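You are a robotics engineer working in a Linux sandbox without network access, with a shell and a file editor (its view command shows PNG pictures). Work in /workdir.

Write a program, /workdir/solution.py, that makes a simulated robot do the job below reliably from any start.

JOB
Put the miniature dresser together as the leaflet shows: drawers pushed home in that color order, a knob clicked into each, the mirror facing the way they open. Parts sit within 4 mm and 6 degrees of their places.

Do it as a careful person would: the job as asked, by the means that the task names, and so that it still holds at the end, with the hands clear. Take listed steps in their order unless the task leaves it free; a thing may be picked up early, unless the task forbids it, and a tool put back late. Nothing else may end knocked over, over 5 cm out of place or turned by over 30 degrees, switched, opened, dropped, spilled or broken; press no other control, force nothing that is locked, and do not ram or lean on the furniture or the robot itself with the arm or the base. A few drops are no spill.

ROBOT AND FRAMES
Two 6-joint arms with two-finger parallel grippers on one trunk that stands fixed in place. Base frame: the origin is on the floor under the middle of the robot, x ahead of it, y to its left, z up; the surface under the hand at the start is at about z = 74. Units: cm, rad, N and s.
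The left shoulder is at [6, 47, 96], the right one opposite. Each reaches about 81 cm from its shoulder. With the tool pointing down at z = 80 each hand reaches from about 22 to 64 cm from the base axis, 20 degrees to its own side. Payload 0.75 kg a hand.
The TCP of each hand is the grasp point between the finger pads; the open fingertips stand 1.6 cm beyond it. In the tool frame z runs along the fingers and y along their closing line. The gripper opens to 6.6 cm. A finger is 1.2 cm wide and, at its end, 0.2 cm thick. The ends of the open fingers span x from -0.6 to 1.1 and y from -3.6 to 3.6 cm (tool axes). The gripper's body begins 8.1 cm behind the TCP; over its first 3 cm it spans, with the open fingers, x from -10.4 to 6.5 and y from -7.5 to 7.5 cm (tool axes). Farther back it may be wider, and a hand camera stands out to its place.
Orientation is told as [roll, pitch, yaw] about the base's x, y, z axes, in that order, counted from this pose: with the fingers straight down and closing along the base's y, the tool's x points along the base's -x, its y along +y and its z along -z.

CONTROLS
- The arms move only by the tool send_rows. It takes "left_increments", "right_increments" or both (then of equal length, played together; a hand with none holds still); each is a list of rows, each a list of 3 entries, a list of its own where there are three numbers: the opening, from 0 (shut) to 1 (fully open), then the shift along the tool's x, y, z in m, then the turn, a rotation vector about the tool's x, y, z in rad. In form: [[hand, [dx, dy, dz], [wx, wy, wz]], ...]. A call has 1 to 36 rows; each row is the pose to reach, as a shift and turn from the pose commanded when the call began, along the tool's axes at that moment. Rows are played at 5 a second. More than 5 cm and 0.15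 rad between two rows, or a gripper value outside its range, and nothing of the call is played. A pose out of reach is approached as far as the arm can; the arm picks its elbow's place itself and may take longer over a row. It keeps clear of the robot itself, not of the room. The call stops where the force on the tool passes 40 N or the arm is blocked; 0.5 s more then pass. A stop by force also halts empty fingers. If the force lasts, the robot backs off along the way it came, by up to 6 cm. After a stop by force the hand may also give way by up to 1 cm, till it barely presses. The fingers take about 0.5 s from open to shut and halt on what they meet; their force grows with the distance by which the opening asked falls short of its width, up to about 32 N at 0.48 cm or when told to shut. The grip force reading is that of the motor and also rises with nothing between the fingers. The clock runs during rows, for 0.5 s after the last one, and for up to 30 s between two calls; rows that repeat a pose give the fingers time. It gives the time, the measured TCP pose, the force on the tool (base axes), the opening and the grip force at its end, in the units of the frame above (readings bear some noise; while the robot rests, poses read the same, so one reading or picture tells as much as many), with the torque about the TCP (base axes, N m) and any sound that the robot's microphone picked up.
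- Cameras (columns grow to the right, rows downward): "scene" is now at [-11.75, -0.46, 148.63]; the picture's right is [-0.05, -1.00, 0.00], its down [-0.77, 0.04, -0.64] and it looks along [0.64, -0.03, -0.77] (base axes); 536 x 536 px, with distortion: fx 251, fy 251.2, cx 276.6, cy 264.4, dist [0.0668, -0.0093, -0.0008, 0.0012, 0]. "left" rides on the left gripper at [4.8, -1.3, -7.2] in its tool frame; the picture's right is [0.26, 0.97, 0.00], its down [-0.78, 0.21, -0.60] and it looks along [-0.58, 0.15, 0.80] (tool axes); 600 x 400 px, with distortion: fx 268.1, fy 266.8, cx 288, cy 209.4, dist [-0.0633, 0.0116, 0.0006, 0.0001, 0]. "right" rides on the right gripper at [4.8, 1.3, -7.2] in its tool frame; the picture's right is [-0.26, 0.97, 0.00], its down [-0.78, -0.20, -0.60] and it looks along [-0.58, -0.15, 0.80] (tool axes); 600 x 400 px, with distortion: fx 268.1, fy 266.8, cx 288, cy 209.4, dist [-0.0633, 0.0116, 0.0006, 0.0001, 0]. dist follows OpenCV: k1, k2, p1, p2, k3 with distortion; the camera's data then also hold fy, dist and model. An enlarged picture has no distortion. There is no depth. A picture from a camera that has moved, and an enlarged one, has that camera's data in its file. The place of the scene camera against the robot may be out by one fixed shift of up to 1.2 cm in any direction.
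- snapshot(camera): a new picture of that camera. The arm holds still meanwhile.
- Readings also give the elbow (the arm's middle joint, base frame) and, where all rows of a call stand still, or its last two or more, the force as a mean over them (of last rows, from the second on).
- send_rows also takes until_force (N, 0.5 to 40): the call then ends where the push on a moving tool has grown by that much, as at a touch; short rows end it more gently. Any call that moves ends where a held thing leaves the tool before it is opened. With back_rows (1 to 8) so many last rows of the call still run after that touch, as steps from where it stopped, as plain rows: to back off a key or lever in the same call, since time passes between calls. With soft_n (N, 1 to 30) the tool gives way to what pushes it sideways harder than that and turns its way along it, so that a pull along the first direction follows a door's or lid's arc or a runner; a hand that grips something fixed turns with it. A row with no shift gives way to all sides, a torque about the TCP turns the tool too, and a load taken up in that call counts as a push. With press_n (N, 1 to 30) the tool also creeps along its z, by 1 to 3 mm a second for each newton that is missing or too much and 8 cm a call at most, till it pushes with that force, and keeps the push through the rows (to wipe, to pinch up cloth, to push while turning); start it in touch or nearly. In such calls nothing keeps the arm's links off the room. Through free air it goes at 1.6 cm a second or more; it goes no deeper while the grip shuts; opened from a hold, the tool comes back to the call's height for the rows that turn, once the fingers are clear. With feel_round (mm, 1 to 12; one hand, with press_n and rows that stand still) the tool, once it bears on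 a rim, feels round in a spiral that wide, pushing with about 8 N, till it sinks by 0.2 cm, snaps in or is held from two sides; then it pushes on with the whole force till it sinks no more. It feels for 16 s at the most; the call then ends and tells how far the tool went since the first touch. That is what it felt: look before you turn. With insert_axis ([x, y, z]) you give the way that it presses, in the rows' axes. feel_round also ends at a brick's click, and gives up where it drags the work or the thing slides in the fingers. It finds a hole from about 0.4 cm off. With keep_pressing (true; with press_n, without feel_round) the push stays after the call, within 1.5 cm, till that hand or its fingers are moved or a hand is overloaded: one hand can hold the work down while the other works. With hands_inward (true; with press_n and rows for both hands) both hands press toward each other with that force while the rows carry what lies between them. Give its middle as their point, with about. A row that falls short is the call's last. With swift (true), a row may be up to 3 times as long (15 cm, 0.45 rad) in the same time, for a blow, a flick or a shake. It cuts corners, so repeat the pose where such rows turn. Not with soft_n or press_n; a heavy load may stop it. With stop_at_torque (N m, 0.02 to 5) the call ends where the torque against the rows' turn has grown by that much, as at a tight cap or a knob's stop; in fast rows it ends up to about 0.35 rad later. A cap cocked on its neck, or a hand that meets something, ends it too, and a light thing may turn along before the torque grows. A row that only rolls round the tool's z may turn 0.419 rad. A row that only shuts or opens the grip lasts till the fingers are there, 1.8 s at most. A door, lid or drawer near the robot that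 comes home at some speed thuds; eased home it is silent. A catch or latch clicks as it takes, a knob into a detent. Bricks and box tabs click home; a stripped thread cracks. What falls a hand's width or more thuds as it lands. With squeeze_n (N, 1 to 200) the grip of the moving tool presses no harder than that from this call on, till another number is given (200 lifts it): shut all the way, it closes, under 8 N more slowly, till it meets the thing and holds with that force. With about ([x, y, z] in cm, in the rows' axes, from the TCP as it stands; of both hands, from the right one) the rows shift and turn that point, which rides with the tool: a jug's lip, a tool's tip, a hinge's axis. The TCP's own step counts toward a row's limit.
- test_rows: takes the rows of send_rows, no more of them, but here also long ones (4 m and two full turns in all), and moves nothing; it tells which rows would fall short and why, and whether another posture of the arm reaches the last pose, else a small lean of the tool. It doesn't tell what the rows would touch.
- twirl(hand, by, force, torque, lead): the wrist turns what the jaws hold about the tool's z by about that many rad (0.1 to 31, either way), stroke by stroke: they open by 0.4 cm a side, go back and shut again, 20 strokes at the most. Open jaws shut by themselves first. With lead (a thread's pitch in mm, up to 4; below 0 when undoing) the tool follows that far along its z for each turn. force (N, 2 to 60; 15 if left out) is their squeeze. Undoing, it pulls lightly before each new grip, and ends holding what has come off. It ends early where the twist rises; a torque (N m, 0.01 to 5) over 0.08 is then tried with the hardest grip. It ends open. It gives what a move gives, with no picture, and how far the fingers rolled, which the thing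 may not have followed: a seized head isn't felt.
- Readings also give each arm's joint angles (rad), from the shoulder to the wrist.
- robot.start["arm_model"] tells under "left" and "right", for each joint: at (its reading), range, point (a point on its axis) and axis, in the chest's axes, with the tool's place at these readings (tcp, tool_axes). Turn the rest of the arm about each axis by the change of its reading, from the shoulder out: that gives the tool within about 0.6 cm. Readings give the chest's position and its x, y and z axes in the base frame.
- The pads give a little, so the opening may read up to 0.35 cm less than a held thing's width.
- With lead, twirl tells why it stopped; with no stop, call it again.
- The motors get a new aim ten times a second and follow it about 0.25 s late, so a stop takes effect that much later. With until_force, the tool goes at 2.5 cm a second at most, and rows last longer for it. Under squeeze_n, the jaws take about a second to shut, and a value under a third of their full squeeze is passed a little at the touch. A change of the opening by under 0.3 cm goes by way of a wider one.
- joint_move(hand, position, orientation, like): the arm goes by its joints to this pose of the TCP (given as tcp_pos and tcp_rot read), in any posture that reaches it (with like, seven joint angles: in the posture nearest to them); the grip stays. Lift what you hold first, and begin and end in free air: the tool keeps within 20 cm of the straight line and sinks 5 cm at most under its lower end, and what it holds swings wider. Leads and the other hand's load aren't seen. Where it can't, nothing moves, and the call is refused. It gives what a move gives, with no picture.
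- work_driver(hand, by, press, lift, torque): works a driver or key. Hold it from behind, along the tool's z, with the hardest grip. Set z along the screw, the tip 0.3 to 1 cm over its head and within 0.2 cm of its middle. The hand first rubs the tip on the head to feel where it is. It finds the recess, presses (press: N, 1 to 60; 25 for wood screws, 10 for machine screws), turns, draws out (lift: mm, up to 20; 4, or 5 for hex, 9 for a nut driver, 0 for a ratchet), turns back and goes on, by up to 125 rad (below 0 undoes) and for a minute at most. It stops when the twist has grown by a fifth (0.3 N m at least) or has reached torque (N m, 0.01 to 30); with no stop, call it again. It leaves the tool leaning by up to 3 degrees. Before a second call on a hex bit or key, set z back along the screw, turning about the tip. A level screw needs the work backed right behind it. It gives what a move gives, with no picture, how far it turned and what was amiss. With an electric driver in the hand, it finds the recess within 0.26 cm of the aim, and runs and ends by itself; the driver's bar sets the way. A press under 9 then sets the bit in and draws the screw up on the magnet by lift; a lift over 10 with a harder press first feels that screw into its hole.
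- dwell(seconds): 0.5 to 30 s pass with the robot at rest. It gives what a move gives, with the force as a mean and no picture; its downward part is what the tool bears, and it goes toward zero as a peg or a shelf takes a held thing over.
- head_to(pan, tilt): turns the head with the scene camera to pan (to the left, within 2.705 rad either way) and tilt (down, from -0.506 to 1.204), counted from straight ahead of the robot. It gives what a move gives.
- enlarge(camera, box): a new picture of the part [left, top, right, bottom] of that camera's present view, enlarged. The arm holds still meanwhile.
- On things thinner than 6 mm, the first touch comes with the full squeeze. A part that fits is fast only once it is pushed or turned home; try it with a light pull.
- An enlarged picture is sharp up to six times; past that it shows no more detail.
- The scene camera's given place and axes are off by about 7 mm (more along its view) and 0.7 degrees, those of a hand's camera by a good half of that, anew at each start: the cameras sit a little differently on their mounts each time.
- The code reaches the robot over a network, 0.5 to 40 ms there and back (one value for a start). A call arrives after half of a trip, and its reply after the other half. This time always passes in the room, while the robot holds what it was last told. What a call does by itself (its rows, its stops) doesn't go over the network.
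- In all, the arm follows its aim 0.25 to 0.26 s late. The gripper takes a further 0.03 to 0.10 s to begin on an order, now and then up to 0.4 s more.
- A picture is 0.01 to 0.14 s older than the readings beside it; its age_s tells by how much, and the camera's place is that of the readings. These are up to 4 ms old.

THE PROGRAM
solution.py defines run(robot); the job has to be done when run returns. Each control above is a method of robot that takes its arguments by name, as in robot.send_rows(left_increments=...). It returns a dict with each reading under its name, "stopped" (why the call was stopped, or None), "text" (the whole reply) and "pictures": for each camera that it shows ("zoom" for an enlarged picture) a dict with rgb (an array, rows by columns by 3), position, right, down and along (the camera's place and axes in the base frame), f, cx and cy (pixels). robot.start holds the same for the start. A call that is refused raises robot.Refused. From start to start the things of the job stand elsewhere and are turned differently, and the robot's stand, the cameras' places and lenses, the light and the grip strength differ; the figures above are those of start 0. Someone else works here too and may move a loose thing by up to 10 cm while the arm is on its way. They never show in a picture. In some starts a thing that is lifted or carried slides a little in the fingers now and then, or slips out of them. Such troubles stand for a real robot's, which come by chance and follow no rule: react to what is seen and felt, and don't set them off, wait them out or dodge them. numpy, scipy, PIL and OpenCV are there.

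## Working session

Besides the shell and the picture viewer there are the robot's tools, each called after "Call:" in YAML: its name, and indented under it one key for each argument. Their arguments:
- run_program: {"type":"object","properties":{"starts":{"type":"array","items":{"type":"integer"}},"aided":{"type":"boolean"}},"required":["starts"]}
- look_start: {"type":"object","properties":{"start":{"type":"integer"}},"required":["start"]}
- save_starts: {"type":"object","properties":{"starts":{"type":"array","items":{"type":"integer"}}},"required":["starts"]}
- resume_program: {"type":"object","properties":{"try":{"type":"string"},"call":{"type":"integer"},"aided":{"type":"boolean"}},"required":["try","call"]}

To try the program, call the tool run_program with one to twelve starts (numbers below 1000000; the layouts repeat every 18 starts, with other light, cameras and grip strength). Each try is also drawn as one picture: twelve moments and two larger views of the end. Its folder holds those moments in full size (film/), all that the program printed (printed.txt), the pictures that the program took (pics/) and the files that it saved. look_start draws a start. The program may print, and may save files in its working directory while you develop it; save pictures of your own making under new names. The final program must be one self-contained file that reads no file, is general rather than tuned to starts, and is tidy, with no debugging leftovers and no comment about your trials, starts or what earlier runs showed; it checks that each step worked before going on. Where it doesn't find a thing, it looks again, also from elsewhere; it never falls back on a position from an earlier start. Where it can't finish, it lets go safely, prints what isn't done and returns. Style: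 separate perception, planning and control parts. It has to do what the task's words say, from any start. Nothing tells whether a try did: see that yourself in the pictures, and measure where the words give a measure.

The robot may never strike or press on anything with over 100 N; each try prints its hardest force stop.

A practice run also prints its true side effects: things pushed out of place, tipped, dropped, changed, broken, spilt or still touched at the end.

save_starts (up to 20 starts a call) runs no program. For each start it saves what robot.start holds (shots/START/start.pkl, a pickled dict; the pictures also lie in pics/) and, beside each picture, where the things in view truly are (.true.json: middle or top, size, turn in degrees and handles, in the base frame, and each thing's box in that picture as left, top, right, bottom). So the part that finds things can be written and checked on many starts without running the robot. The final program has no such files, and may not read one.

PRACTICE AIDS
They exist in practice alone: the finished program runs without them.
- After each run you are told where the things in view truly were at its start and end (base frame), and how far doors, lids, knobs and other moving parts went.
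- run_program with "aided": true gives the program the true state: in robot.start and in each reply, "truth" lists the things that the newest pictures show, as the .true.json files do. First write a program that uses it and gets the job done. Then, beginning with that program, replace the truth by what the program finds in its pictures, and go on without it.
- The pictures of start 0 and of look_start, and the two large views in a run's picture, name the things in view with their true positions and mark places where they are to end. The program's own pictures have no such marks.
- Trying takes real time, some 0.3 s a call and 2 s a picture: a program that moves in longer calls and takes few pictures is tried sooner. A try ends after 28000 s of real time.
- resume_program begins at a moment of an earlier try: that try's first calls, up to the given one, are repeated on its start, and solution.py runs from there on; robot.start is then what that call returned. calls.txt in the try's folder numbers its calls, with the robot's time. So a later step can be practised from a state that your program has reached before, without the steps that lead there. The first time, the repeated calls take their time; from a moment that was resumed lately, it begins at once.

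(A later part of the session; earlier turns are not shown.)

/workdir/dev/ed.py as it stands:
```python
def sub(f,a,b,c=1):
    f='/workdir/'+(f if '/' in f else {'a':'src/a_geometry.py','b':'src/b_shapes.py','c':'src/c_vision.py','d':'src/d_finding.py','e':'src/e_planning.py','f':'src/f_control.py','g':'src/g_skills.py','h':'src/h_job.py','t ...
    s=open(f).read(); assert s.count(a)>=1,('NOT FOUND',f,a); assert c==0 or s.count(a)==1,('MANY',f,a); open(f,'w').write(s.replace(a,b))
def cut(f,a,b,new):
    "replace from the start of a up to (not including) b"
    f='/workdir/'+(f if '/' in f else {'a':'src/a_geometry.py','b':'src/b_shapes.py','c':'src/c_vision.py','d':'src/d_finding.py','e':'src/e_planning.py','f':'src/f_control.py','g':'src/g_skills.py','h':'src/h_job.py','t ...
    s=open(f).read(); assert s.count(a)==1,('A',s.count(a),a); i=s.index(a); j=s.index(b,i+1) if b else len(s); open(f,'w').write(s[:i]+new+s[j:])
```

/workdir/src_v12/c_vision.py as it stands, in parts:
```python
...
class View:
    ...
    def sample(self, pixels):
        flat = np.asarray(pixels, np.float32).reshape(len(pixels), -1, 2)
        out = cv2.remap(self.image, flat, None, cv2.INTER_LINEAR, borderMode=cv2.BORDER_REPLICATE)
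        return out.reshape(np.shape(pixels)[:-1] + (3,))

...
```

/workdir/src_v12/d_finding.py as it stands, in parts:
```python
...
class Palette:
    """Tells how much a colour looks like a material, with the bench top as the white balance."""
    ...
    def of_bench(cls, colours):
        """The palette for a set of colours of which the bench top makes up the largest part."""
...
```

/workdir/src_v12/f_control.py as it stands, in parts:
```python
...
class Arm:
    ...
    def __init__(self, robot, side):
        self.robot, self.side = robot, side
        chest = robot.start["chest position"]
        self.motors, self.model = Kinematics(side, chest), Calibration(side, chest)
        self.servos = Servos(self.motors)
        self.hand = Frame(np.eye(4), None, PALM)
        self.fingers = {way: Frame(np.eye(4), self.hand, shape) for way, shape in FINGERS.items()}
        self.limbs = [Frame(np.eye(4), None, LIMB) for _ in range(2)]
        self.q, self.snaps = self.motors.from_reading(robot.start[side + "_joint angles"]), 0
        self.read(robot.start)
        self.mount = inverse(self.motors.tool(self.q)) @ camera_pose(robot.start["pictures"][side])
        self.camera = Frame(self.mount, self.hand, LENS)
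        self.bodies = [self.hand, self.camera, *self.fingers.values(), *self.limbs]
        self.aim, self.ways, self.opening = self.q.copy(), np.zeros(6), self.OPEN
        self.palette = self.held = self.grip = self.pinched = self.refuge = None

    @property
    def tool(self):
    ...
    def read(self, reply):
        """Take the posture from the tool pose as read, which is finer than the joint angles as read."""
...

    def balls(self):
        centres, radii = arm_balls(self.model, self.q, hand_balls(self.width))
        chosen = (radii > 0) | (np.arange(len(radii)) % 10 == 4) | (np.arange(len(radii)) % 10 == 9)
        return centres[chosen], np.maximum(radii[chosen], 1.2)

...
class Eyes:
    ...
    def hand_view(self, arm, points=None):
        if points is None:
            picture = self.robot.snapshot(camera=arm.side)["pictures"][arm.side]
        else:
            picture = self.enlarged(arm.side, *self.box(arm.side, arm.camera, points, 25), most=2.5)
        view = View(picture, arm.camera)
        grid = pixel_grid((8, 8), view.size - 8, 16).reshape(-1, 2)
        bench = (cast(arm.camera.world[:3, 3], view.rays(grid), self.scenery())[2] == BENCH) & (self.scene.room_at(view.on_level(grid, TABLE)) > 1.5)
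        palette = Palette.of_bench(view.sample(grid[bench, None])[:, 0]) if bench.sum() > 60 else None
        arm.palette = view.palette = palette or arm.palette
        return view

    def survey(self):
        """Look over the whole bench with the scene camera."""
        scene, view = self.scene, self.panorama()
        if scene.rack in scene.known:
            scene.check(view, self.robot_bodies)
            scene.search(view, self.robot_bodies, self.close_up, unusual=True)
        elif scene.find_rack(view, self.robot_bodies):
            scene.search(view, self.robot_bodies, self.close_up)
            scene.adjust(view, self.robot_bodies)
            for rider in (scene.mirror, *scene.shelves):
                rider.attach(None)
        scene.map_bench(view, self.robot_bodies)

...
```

```bash
cd /workdir; cat > /tmp/e9.py <<'E'
exec(open('/workdir/dev/ed.py').read())
cut('f','''        palette = Palette.of_bench(view.sample(grid[bench''','''    def survey''','''        palette = Palette.of_bench(view.sample(grid[bench, None])[:, 0]) if bench.sum() > 60 else None
        view.palette = arm.palette_for(palette)
        return view

''')
sub('f','''        self.palette = self.held = self.grip = self.pinched = self.refuge = None
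''','''        self.held = self.grip = self.pinched = self.refuge = None
        self.palettes = []
''')
sub('f','''    def balls(self):''','''    def palette_for(self, palette):
        """A picture's own palette, unless it has none or shade has made it unlike the usual one of this camera."""
        self.palettes += [palette] * (palette is not None)
        usual = sorted(self.palettes, key=lambda each: each.gain[1])[len(self.palettes) // 3] if self.palettes else None
        return palette if palette and palette.gain[1] < 1.5 * usual.gain[1] else usual

    def balls(self):''')
E
python /tmp/e9.py; grep -E "^==|^fit|^lay|^stand|plan knob|fingers|knob q|confirm|found|survey" runs/029_start46/trace.txt | grep -vE "carcass q" | awk '/^== 1 /,/^== 2 /' | cut -c1-170 | sed 's/ x\[.*//'
```

```text
== 1 lay the carcass down  #33 t=64 real=125
   #38 fingers (0,) -> 3.78
   #43 fingers (5.8,) -> 5.78
   #49 survey missing [] moved [] 5.7s
   #56 fingers (0,) -> 3.98
   #61 fingers (5.8,) -> 5.78
   #67 survey missing [] moved [] 5.9s
   plan knob right last=True from [ 43. -11.  77.] along [ 0.07  0.16 -0.98] to [ 43. -41.  78.] along [-0.12  0.12 -0.99] cam [ 0.69 -0.7  -0.17] 15.9s
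   #69 look r 0.78/284 hand 0.27 0.2 | knob q0.84 0.01 0.2  2.4s 
   #71 fingers (0,) -> 0.00
lay the carcass down: the fingers missed the knob
== 1 lay the carcass down  #71 t=138 real=263 c50
   #73 fingers (3.0,) -> 3.00
   #80 confirm 0.80 -> 0.78 knob [45.4 -1.6 75.4] z[ 0. -0. -1.]
   #80 found knob [45.4 -1.6 75.4] z[ 0. -0. -1.]
   #80 survey missing [] moved [('knob', 10.0)] 8.2s
   plan knob left last=True from [45. -1. 76.] along [ 0.65 -0.28 -0.71] to [32. 49. 76.] along [-0.   -0.71 -0.71] cam [-0.   -0.71  0.71] 14.9s
   #82 look l 0.83/315 hand 0.09 0.3 | knob q0.76 0.02 0.2  1.9s 
   #85 fingers (0,) -> 1.55
   #89 look l 0.88/53 hand 0.00 0.0 | knob q0.82 0.12 0.3  1.0s 
   #91 fingers (3.0,) -> 3.05
   #93 look l 0.86/51 hand 0.08 0.0 | knob q0.81 0.17 0.6  1.4s 
   #97 survey missing [] moved [] 5.9s
   plan knob right last=True from [47. -9. 77.] along [ 0.46 -0.19 -0.87] to [ 44. -37.  77.] along [-0.35  0.36 -0.87] cam [-0.61  0.62  0.5 ] 9.7s
   #99 look r 0.85/165 hand 0.13 0.3 | knob q0.84 0.06 0.0  1.7s 
   #101 fingers (0,) -> 0.00
lay the carcass down: the fingers missed the knob
== 1 lay the carcass down  #101 t=198 real=365 c51
   #103 fingers (3.0,) -> 3.00
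   #110 confirm 0.77 -> 0.83 knob [ 51.2 -14.2  74.8] z[-0.57  0.82  0.  ]
   #110 found knob [ 51.2 -14.2  74.8] z[-0.57  0.82  0.  ]
   #110 survey missing [] moved [('knob', 6.9)] 11.0s
   #115 fingers (0,) -> 0.86
   #124 fingers (3.0,) -> 2.97
   #131 survey missing [] moved [] 5.0s
== 2 fit shelf 1  #131 t=239 real=437
```

```bash
cd /workdir; ls; ls src; wc -l src/*
```

```text
dev
pics
runs
shots
solution.py
src
src_planA
src_v10
src_v11
src_v12
src_v7
src_v8
src_v9
start0
v
a_geometry.py
b_shapes.py
c_vision.py
d_finding.py
e_planning.py
f_control.py
g_skills.py
h_job.py
   191 src/a_geometry.py
   194 src/b_shapes.py
   450 src/c_vision.py
   384 src/d_finding.py
   550 src/e_planning.py
   384 src/f_control.py
   447 src/g_skills.py
   139 src/h_job.py
  2739 total
```

```bash
cd /workdir; ls runs | tail -30; cat dev/ed.py; cat dev/ld.py; cat dev/build.py
```

```text
026_start24
026_start29
026_start31
026_start33
026_start39
026_start44
027_start29
027_start31
027_start39
027_start44
028_start0
028_start13
028_start2
028_start33
028_start4
028_start5
028_start7
028_start9
029_start36
029_start41
029_start42
029_start43
029_start45
029_start46
029_start49
029_start50
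029_start51
029_start52
029_start53
029_start57
def sub(f,a,b,c=1):
    f='/workdir/'+(f if '/' in f else {'a':'src/a_geometry.py','b':'src/b_shapes.py','c':'src/c_vision.py','d':'src/d_finding.py','e':'src/e_planning.py','f':'src/f_control.py','g':'src/g_skills.py','h':'src/h_job.py','t':'dev/tail.py'}[f])
    s=open(f).read(); assert s.count(a)>=1,('NOT FOUND',f,a); assert c==0 or s.count(a)==1,('MANY',f,a); open(f,'w').write(s.replace(a,b))
def cut(f,a,b,new):
    "replace from the start of a up to (not including) b"
    f='/workdir/'+(f if '/' in f else {'a':'src/a_geometry.py','b':'src/b_shapes.py','c':'src/c_vision.py','d':'src/d_finding.py','e':'src/e_planning.py','f':'src/f_control.py','g':'src/g_skills.py','h':'src/h_job.py','t':'dev/tail.py'}[f])
    s=open(f).read(); assert s.count(a)==1,('A',s.count(a),a); i=s.index(a); j=s.index(b,i+1) if b else len(s); open(f,'w').write(s[:i]+new+s[j:])
# offline: loads all of src + tail; helpers to load logged looks/surveys/checkpoints
import glob,sys,json,os
for _f in sorted(glob.glob('/workdir/src/*.py'))+['/workdir/dev/tail.py']:
    _s=open(_f).read()
    if _f.endswith('tail.py'): _s=_s[:_s.index('def wrap_method')]
    exec(compile(_s,_f,'exec'))
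print=_print
def rd(r): return sorted(glob.glob('/workdir/runs/'+r+'*'))[0]
def ck(r,k): return loads(pickle.load(open(f'{rd(r)}/c{k:02d}.pk','rb'))[1])
class Replay:
    def __init__(s,pics): s.pics=[dict(p,rgb=cv2.imdecode(p['rgb'],1)) for p in pics]
    def snapshot(s,camera): return {'pictures':{camera:s.pics.pop(0)}}
    def enlarge(s,camera,box): return {'pictures':{'zoom':s.pics.pop(0)}}
def lk(r,n):
    "-> job, arm, freedoms, args, kwargs, truth; job.worker.eyes.look(arm,freedoms,*args,**kwargs) replays it"
    global _ROBOT
    b,pics,truth=pickle.load(open(f'{rd(r)}/l{n:04d}.pk','rb')); _ROBOT=Replay(pics); return (*loads(b),truth)
def sv(r,n):
    "-> job, view, truth"
    b,pics,truth=pickle.load(open(f'{rd(r)}/s{n:04d}.pk','rb')); job=loads(b); E=job.worker.eyes
    return job,View(Replay(pics).pics[0],E.camera,E.palette),truth
def sheet(ims,cols,out='/workdir/v/a.png',sc=1):
    H=max(i.shape[0] for i in ims); W=max(i.shape[1] for i in ims)
    ims=[cv2.copyMakeBorder(i,0,H-i.shape[0],0,W-i.shape[1],0) for i in ims]
    while len(ims)%cols: ims.append(np.zeros((H,W,3),np.uint8))
    im=np.vstack([np.hstack(ims[i:i+cols]) for i in range(0,len(ims),cols)])
    cv2.imwrite(out,cv2.resize(im,None,fx=sc,fy=sc,interpolation=cv2.INTER_AREA))
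TOPPED=CARCASS
Scene.cluttered=np.zeros(Scene.CELLS.shape[:2],bool); Scene.clutter=[]
# usage: build.py final | build.py [stop=N] [from=RUN:STEP] [exp=file]
import sys,glob,base64,pickle
src=''.join(open(f).read() for f in sorted(glob.glob('/workdir/src/*.py')))
if sys.argv[1:]!=['final']:
    o=dict(a.split('=') for a in sys.argv[1:]); DEV={'quiet':1}
    if 'stop' in o: DEV['stop']=int(o['stop'])
    if 'from' in o:
        r,k=o['from'].split(':'); d=glob.glob('/workdir/runs/'+r+'*')[0]; b=open(f'{d}/c{int(k):02d}.pk','rb').read()
        DEV.update(state=base64.b64encode(b).decode(),first=int(o.get('first',k))); print('resume',d.split('/')[-1],'call',pickle.loads(b)[0])
    src+=open('/workdir/dev/tail.py').read()+'DEV = %r\n'%DEV
    if 'exp' in o: src+=open(o['exp']).read()
compile(src,'solution.py','exec'); open('/workdir/solution.py','w').write(src)
```

```bash
cd /workdir; cat src/g_skills.py
```

```text
# ======================================================================================
# Control: taking, carrying and fitting parts
# ======================================================================================

class Worker:
    """The skills that the job is made of. Each one checks its result and raises a Setback if that is wrong."""

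    PARK = (26.0, 41.0, 110.0)

    def __init__(self, robot):
        self.scene = Scene()
        self.arms = [Arm(robot, side) for side in ("left", "right")]
        self.eyes = Eyes(robot, self.scene, self.arms)
        self.setbacks = 0

    def other(self, arm):
        return self.arms[arm is self.arms[0]]

    def space(self, arm, width=None, part=None, tool=None, ignore=()):
        """The room for an arm that holds what it holds now, or else this part with the tool at this pose."""
        part = part or arm.held
        carried = self.scene.family(part) if part else []
        load = apply(inverse(arm.tool if tool is None else tool), skin(carried)) if carried else None
        bodies = [body for body in self.scene.solids() if body not in carried and body not in ignore]
        return Space(arm.model, bodies, max(arm.width, arm.opening) if width is None else width, self.other(arm).balls(), load)

    def travel(self, arm, posture):
        path = self.space(arm).route(arm.q, posture, (2.5, 1.3, 0.6, 0.0))
        if path is None:
            raise Setback(f"no free way for the {arm.side} arm")
        arm.refuge = None
        arm.follow(path[1:])

    def go(self, arm, tool):
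        posture, reached = arm.model.solve(tool)
        if not reached:
            raise Setback(f"a pose is out of the {arm.side} arm's reach")
        self.travel(arm, posture)

    def park(self, arm):
        posture = arm.motors.solve(pose(TOOL_DOWN, np.multiply(self.PARK, (1, -arm.motors.sign, 1))))[0]
        if np.abs(posture - arm.q).max() > 0.08:
            self.travel(arm, posture)

    def survey(self):
        for arm in self.arms:
            self.park(arm)
        self.eyes.survey()

    def get_ready(self):
        self.eyes.face_bench()
        for arm in self.arms:
            arm.synchronise()
        self.survey()

    def calibrate(self, arm):
        """Look at the things on this arm's side from some postures, each time the least certain one."""
        self.eyes.find_fingers(arm)
        middles = np.array([body.middle for body in self.scene.anchors() if body.shape.radius > 3])
        target = middles[np.argsort(middles[:, 1] * arm.model.sign)[:5]].mean(0)
        seen, tried = self.eyes.look(arm) is not None, [arm.q]
        for _ in range(7):
            postures = viewpoints(self.space(arm), arm.mount, target, (24, 30))[:120]
            worth = [math.sqrt(np.trace(arm.model.covariance(q)[3:, 3:])) * min(1, np.abs(q - tried).max(1).min())
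                     / (4 + norm(q - arm.q)) for q in postures]
            self.travel(arm, postures[np.argmax(worth)])
            tried.append(arm.q)
            seen += self.eyes.look(arm) is not None
            if seen >= 4:
                return self.park(arm)
        raise Setback(f"the {arm.side} hand's camera does not make out the parts")

    def look_around(self, spots, enough, views):
        """Search these spots of the bench with the hands' cameras, the largest patch first, till `enough` holds."""
        for _ in range(views):
            if enough() or len(spots) < 3:
                return
            near = np.linalg.norm(spots[:, None] - spots, axis=2) < 9
            patch = near[near.sum(1).argmax()]
            options = [(arm, posture, spots_shown(self.scene, arm.model.tool(posture) @ arm.mount, spots)) for arm in self.arms if not arm.held
                       for posture in viewpoints(self.space(arm), arm.mount, spots[patch].mean(0), (22, 30))[:40]]
            if options:
                arm, posture, shown = max(options, key=lambda option: option[2].sum())
                with suppress(Setback):
                    self.park(self.other(arm))
                    self.travel(arm, posture)
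                    self.eyes.search_by_hand(arm)
                patch = shown if shown.sum() > 2 else patch
            spots = spots[~patch]

    def look_behind(self, enough):
        """Search where the scene camera cannot see."""
        spots = self.scene.open_spots()
        self.look_around(spots[~self.scene.in_sight(self.eyes.camera.world[:3, 3], spots)], enough, 6)

    def seek(self, parts):
        """Make sure that the place of one of these parts is known, and give those of which it is."""
        def found():
            return [part for part in parts if part in self.scene.known]

        if not found():
            self.survey()
            self.look_behind(found)
            self.look_around(self.scene.open_spots(), found, 8)
        if not found():
            raise Setback(f"the {parts[0].name} is not to be found")
        return found()

    def recover(self):
        """After a setback: come clear of the work, keep hold of a light part, and look at everything anew."""
        for arm in self.arms:
            with suppress(Setback):
                if arm.held:
                    self.check_hold(arm)
            if arm.held is self.scene.carcass:
                arm.refuge = shift(z=TABLE - apply(arm.held.world, CARCASS.hull)[:, 2].min()) @ arm.tool
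                arm.withdraw()
                self.let_go(arm)
            elif arm.grip and not arm.held:
                self.open_up(arm)
            arm.withdraw()
            arm.synchronise()
        self.survey()

    def leave_off(self):
        """Put back what the hands hold, and bring them clear."""
        for arm in self.arms:
            if part := arm.held:
                self.put(self.plan(part, self.stops(part)))
            self.park(arm)

    # ---- taking and setting down

    def stops(self, part, site=None):
        """Where a part can be put down for a while."""
        places = free_seats(self.scene, part) if part.shape in (KNOB, SHELF, MIRROR) else []
        return places if part.shape in (SHELF, MIRROR) else places + free_places(self.scene, part, self.setbacks, site)

    def plan(self, part, goals, stops=(), lift=3.0):
        """The best move for which the arm has room on the way."""
        holding = [arm for arm in self.arms if arm.held is part]
        if holding:
            planner = MovePlanner(self.scene, holding, part, [Grip(inverse(part.local), holding[0].width, holding[0].grip.opening, 0)])
            moves = itertools.chain(planner.onward(goals, True), planner.onward(stops, False))
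        else:
            moves = MovePlanner(self.scene, self.arms, part).moves(goals, stops, lift, self.setbacks)
        for move in itertools.islice(moves, 40):
            arm, tool = move.arm, move.start @ move.grip.tool
            space = self.space(arm, move.grip.width, part, tool, [self.scene.bench] * (part is self.scene.carcass))
            if part is self.scene.carcass:
                way = swing(space, part.shape.hull, move.grip, move.start, move.end)
            else:
                ends = arm.model.solve(np.array([shift(z=lift) @ tool, move.place.lift @ move.end @ move.grip.tool]))[0]
                way = space.route(*ends)
            if way is not None:
                return move
        raise NoPlan(f"no way to move the {part.name}")

    def sight(self, arm, part, shifts=0.5, yaw=4, close=None):
        """Measure a resting part's place with the hand's camera. A knob that this does not bear out is sought anew."""
        if self.eyes.look(arm, [sliding(part, shifts, yaw)], close) is None:
            if part.shape is KNOB:
                self.scene.forget(part)
            raise Setback(f"the {part.name} is not where it was thought to be")

    def in_hand(self, arm, scale=1.0):
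        """The freedom of a part between the pads, where it may also have slid or swung."""
        down = -arm.tool[2, :3] * (1, 0, 1)
        jumps = [(*slide, 0, 0, 0) for slide in (0.7 * down, 1.4 * down, 0.7 * Z, -0.7 * Z)] + [(0, 0, 0, 0, swing, 0) for swing in (12, -12, 24, -24, 36, -36)]
        return Freedom(arm.held, np.array([0.25, 0.05, 0.25]) * scale, np.array([1.5, 4, 1.5]) * scale, arm.tool, apply(arm.tool, PINCH), jumps=jumps)

    def pinch(self, arm, part, grip, base):
        """Close the fingers on a part, which is or rides on a base that rests on the bench."""
        arm.opening = grip.opening
        self.go(arm, part.world @ grip.tool @ shift(z=-BACK_OFF))
        self.sight(arm, base)
        if gap(arm.tool, part.world @ grip.tool @ shift(z=-BACK_OFF))[0] > 0.4:
            arm.straight(part.world @ grip.tool @ shift(z=0.7 - BACK_OFF))
            self.sight(arm, base, 0.2, 2)
        arm.refuge = arm.tool
        arm.straight(part.world @ grip.tool, 1.2)
        arm.set_fingers(0)
        arm.grip, arm.pinched = grip, arm.width
        if not max(grip.width - 0.4, grip.width / 3) < arm.width < 1.1 * grip.width + 0.3:
            raise Setback(f"the fingers missed the {part.name}")

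    def take(self, part, move):
        arm, grip = move.arm, move.grip
        part.put(move.start)
        self.park(self.other(arm))
        self.pinch(arm, part, grip, part)
        error = difference(inverse(arm.tool) @ part.world @ grip.tool, np.eye(4)) * (1, 0, 1, 0, 1, 0)
        arm.held, arm.refuge = part, shift(z=3) @ arm.tool
        part.parent, part.local = arm.hand, moved(np.eye(4), error) @ inverse(grip.tool)

    def check_hold(self, arm):
        if arm.width < max(arm.pinched - 1.0, 0.4 * arm.pinched):
            part, arm.held, arm.servos.load = arm.held, None, 0.0
            self.scene.forget(part)
            raise Setback(f"the {part.name} slipped out of the fingers")

    def carry(self, arm, move, lift=3.0):
        """Lift the held part and bring it over its place."""
        arm.straight(shift(z=lift) @ arm.tool, 1.2)
        self.check_hold(arm)
        self.go(arm, move.place.lift @ move.end @ inverse(arm.held.local))
        arm.refuge = arm.tool
        self.check_hold(arm)

    def open_up(self, arm):
        arm.set_fingers(arm.grip.opening)
        arm.grip, arm.refuge = None, arm.tool @ shift(z=-BACK_OFF)
        arm.withdraw(1.5)

    def let_go(self, arm, parent=None):
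        part, arm.held, arm.servos.load = arm.held, None, 0.0
        part.attach(parent)
        self.open_up(arm)
        return part

    def lower(self, arm, world, press=0.15):
        """Bring the held part straight to a pose, and the aim a little farther down."""
        arm.straight(shift(z=-press) @ world @ inverse(arm.held.local), 0.8, free=False)

    def set_down(self, arm, move):
        self.eyes.look(arm, [self.in_hand(arm)])
        self.lower(arm, move.end)
        part = self.let_go(arm)
        part.put(settled(part.shape, move.end))
        with suppress(Setback):
            self.sight(arm, part)

    def swing_carcass(self, arm, move):
        carcass = arm.held
        arm.servos.load = 0.35 + 0.04 * (len(self.scene.family(carcass)) - 1)
        arm.model.loosen(2)
        space = self.space(arm, ignore=[self.scene.bench])
        poses = swing(space, carcass.shape.hull, move.grip, carcass.world, move.end)
        if poses is None:
            raise Setback("no room to turn the carcass")
        arm.through(poses @ inverse(carcass.local))
        self.check_hold(arm)
        for scale in (1.5, 0.4):
            self.eyes.look(arm, [self.in_hand(arm, scale)], close=apply(carcass.world, carcass.shape.hull))
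            arm.straight(shift(z=1.0) @ move.end @ inverse(carcass.local), 0.8, free=False)
        self.lower(arm, move.end, 0.3)
        self.let_go(arm).put(move.end)
        self.sight(arm, carcass, 0.7, 4, apply(carcass.world, carcass.shape.hull))

    def fetch(self, part, goals, stops=(), lift=3.0):
        """Take the part in a grip that suits one of the goals, after changes of grip at the stops if need be."""
        for _ in range(4):
            self.seek([part])
            move = self.plan(part, goals, stops, lift)
            if move.arm.held is not part:
                self.take(part, move)
            if move.last:
                return move
            self.put(move)
            self.survey()
        raise Setback(f"too many changes of grip on the {part.name}")

    def put(self, move):
        arm, base = move.arm, move.place.base
        if arm.held is self.scene.carcass:
            return self.swing_carcass(arm, move)
        self.carry(arm, move)
        if base is None:
            return self.set_down(arm, move)
        seat = Seat(base, inverse(base.world) @ move.place.world, arm.held.shape, move.twin)
        self.enter(arm, seat)
        self.press_home(arm, seat, press=0.1)
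        self.let_go(arm).put(seat.pose(0))

    # ---- fitting parts together

    def sight_seat(self, arm, seat, scale=1.0):
        """Measure the held part against its seat."""
        part = arm.held
        around = np.vstack([apply(world, part.shape.hull) for world in (part.world, seat.pose(0))])
        wide = np.vstack([around, apply(seat.base.world, seat.base.shape.hull)]) if part.shape.radius < 6 else around
        freedoms = [self.in_hand(arm, scale), sliding(seat.base, 0.3 * scale, 2 * scale, 0.04, 0.6)]
        if seat.frame.parent is not seat.base:
            freedoms.append(Freedom(seat.frame.parent, (0.08, 0.08, 0.04), 0.3, seat.base.world))
        if self.eyes.look(arm, freedoms, wide, around if part.shape is KNOB else None) is None:
            raise Setback(f"the {part.name} and its seat are not where they were thought to be")
        return seat.offset(part)

    def guide(self, arm, seat, way):
        """Lead the held part through poses, or offsets from its seat, in touch with other things."""
        poses = np.array([seat.pose(*step) if isinstance(step, tuple) else step for step in way])
        return arm.through(shift(*seat.allowance) @ poses @ inverse(arm.held.local), free=False)

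    def align(self, arm, seat, offsets):
        """Bring the held part near to a pose before its seat, and measure it there."""
        part = arm.held
        for k in range(3):
            self.sight_seat(arm, seat, 0.3 if k else 1.0)
            aim = seat.pose(*offsets)
            if gap(aim @ seat.tip, part.world @ seat.tip)[0] < 0.45:
                return
            self.guide(arm, seat, line(part.world, aim, 0.5, 0.03))

    def steer(self, arm, seat, offsets):
        """Run the held part up to a pose before its seat. If the readings show a miss, back off and allow for it."""
        part, aim = arm.held, seat.pose(*offsets)
        for k in range(4):
            if k:
                self.guide(arm, seat, [seat.pose(offsets[0] + height, *offsets[1:]) for height in (0.3, 0.7)])
            self.guide(arm, seat, line(part.world, aim, 0.25, 0.02))
            miss = ((part.world - aim) @ seat.tip)[:3, 3]
            miss -= seat.out * (seat.out @ miss)
            if norm(miss) < 0.08 or k == 3:
                return
            seat.allowance -= 0.8 * miss * min(1, 0.25 / norm(miss))

    def room_for_hand(self, arm, seat, heights):
        """How far the open hand would be from other things with the held part at these heights over its seat."""
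        postures = arm.model.solve(np.array([seat.pose(height) for height in heights]) @ inverse(arm.held.local))[0]
        rooms = Space(arm.model, self.scene.family(seat.base), arm.grip.opening).clearance(postures)
        return np.where(np.isfinite(strain(arm.model, postures, 0.1)), rooms, -np.inf)

    def advance(self, arm, seat, way, point):
        """Lead the held part along a way, and see whether this point along its width is then inside."""
        self.guide(arm, seat, way)
        seat.allowance *= 0
        with suppress(Setback):
            offset = self.sight_seat(arm, seat, 0.5)
            return offset[2] - point * offset[4] < seat.inside

    def enter(self, arm, seat):
        """Get the held part's tip into the mouth of its seat."""
        part = arm.held
        for attempt in range(len(seat.AIMS)):
            far, near, stages = seat.way_in(attempt)
            self.align(arm, seat, far)
            last, needed = (seat.release + 0.45, 0.1) if seat.release else (0, -0.3)
            if self.room_for_hand(arm, seat, [far[0], last]).min() < needed:
                raise Setback(f"the {part.name} has shifted in the fingers")
            self.steer(arm, seat, near)
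            if all(self.advance(arm, seat, *stage) for stage in stages):
                return
            self.guide(arm, seat, line(part.world, shift(*(2.0 * seat.out)) @ part.world, 0.5))
        raise Setback(f"the {part.name} does not go in")

    def press_home(self, arm, seat, height=0.0, press=0.5):
        """Slide the held part down to a height over its seat, and put the aim a little lower."""
        now = seat.offset(arm.held)[2]
        self.guide(arm, seat, [(h,) for h in np.r_[np.arange(now - 0.5, height + 0.5, -0.7), np.arange(min(now, height + 0.5), height - press, -0.2), height - press]])
        if press:
            self.guide(arm, seat, [(height,)])

    def bring(self, part, base, local):
        """Take a part and bring it before its seat on the base."""
        move = self.fetch(part, [Seat(base, local, part.shape).place()], self.stops(part))
        self.carry(move.arm, move)
        return move.arm, Seat(base, local, part.shape, move.twin)

    def put_aside(self, part, site):
        """Bring a drawer or a knob off the site. If few grips can take it, more places have to be tried."""
        if part.parent is None and np.isinf(MovePlanner(self.scene, self.arms, part).effort()):
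            raise NoPlan(f"no way to take the {part.name}")
        try:
            move = self.fetch(part, self.stops(part, site), self.stops(part))
        except NoPlan:
            move = self.fetch(part, free_places(self.scene, part, self.setbacks, site, 250))
        self.put(move)

    def fit(self, part, base, local):
        """Take a part, put it into its seat on the base and let go."""
        arm, seat = self.bring(part, base, local)
        self.enter(arm, seat)
        self.press_home(arm, seat)
        if self.sight_seat(arm, seat, 0.5)[2] > 0.25:
            raise Setback(f"the {part.name} does not go home")
        self.let_go(arm, base).local = seat.frame.local

    def start_drawer(self, drawer, local):
        """Put a drawer into its bay as far as the fingers allow, and let go."""
        arm, seat = self.bring(drawer, self.scene.carcass, local)
        self.enter(arm, seat)
        heights = np.arange(seat.release + 0.3, 2.9, -0.1)
        room = self.room_for_hand(arm, seat, heights)
        self.press_home(arm, seat, heights[max(0, np.minimum.accumulate(room > 0.2).sum() - 1)], 0.0)
        height = self.sight_seat(arm, seat, 0.5)[2]
        if height > seat.release + 0.5:
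            raise Setback(f"the {drawer.name} drawer sticks")
        droop = np.interp(height, (3.6, 4.0, 5.6), (0, 0.13, 0.19))
        self.let_go(arm, seat.base).local = local @ shift(z=-2) @ spin(X, droop) @ shift(0, -height, 2)

    def sight_drawer(self, arm, drawer, seat, spread):
        """How far a drawer stands out of its bay."""
        carcass = seat.base
        loose = Freedom(drawer, (0.1, spread, 0.12), (0.3 + 3 * spread, 0.3, 0.5 + spread), carcass.world)
        if self.eyes.look(arm, [loose, sliding(carcass, 0.3, 2)], apply(carcass.world, CARCASS.hull)) is None:
            raise Setback(f"the {drawer.name} drawer is not where it was thought to be")
        return seat.offset(drawer)[2]

    def push_drawer(self, drawer, local):
        """Push a drawer home with the shut fingers. They wiggle at the end, so that its front does not catch."""
        seat = Seat(self.scene.carcass, local, drawer.shape)
        height = seat.offset(drawer)[2]
        pokes = MovePlanner(self.scene, self.arms, drawer, drawer_pokes()).touches(Place(seat.pose(0), height + 2.5, 0, seat.out))
        for arm, poke in pokes[self.setbacks:][:1]:
            self.park(self.other(arm))
            arm.opening = 0.0
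            self.go(arm, seat.pose(height + 2.5) @ poke.tool)
            height, arm.refuge = self.sight_drawer(arm, drawer, seat, 0.5), arm.tool
            for wiggle in (0.1, 0.25, 0.35):
                way = [seat.pose(h, 0, -0.12 * max(h - 2.5, 0)) for h in np.arange(height + 1.0, 1.3, -0.5)]
                way += [seat.pose(h, wiggle * (1, 1, -1, -1)[k % 4]) for k, h in enumerate(np.arange(1.3, -0.45, -0.1))] + [seat.pose(-0.45)]
                arm.straight(way[0] @ poke.tool)
                arm.through(np.array(way) @ poke.tool, free=False)
                arm.straight(seat.pose(3.0) @ poke.tool, 1.0, free=False)
                drawer.local = local @ shift(y=-0.3)
                height = self.sight_drawer(arm, drawer, seat, 0.4)
                if height < 0.25:
                    drawer.local = local
                    return
        raise Setback(f"the {drawer.name} drawer does not go home")

    def steady(self, arm):
        """Hold the dresser by its top and press it onto the bench."""
        top, room = self.scene.top, self.space(arm, 4.2)
        for _, grip in MovePlanner(self.scene, [arm], top).touches(Place(top.world, 3.0)):
            if Space(arm.model, [], 4.2, room.other).clearance(arm.model.solve((top.world @ grip.tool)[None])[0])[0] > 2:
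                self.pinch(arm, top, grip, self.scene.carcass)
                return arm.straight(shift(z=-0.5) @ arm.tool, 0.3, free=False)
        raise Setback("no room to hold the dresser")

    def click_in(self, knob, drawer):
        """Press a knob into a drawer till it snaps, while the other hand holds the dresser."""
        arm, seat = self.bring(knob, drawer, KNOB_SEAT)
        helper, snaps = self.other(arm), arm.snaps
        self.steady(helper)
        self.enter(arm, seat)
        for height in np.arange(-0.3, -2.0, -0.3):
            if arm.snaps > snaps or self.guide(arm, seat, [(height + 0.15,), (height,)]):
                break
        arm.follow([arm.q], free=False)
        if arm.snaps == snaps:
            raise Setback(f"the knob does not click into the {drawer.name} drawer")
        self.let_go(arm, drawer).local = seat.frame.local
        self.open_up(helper)
        return arm
```

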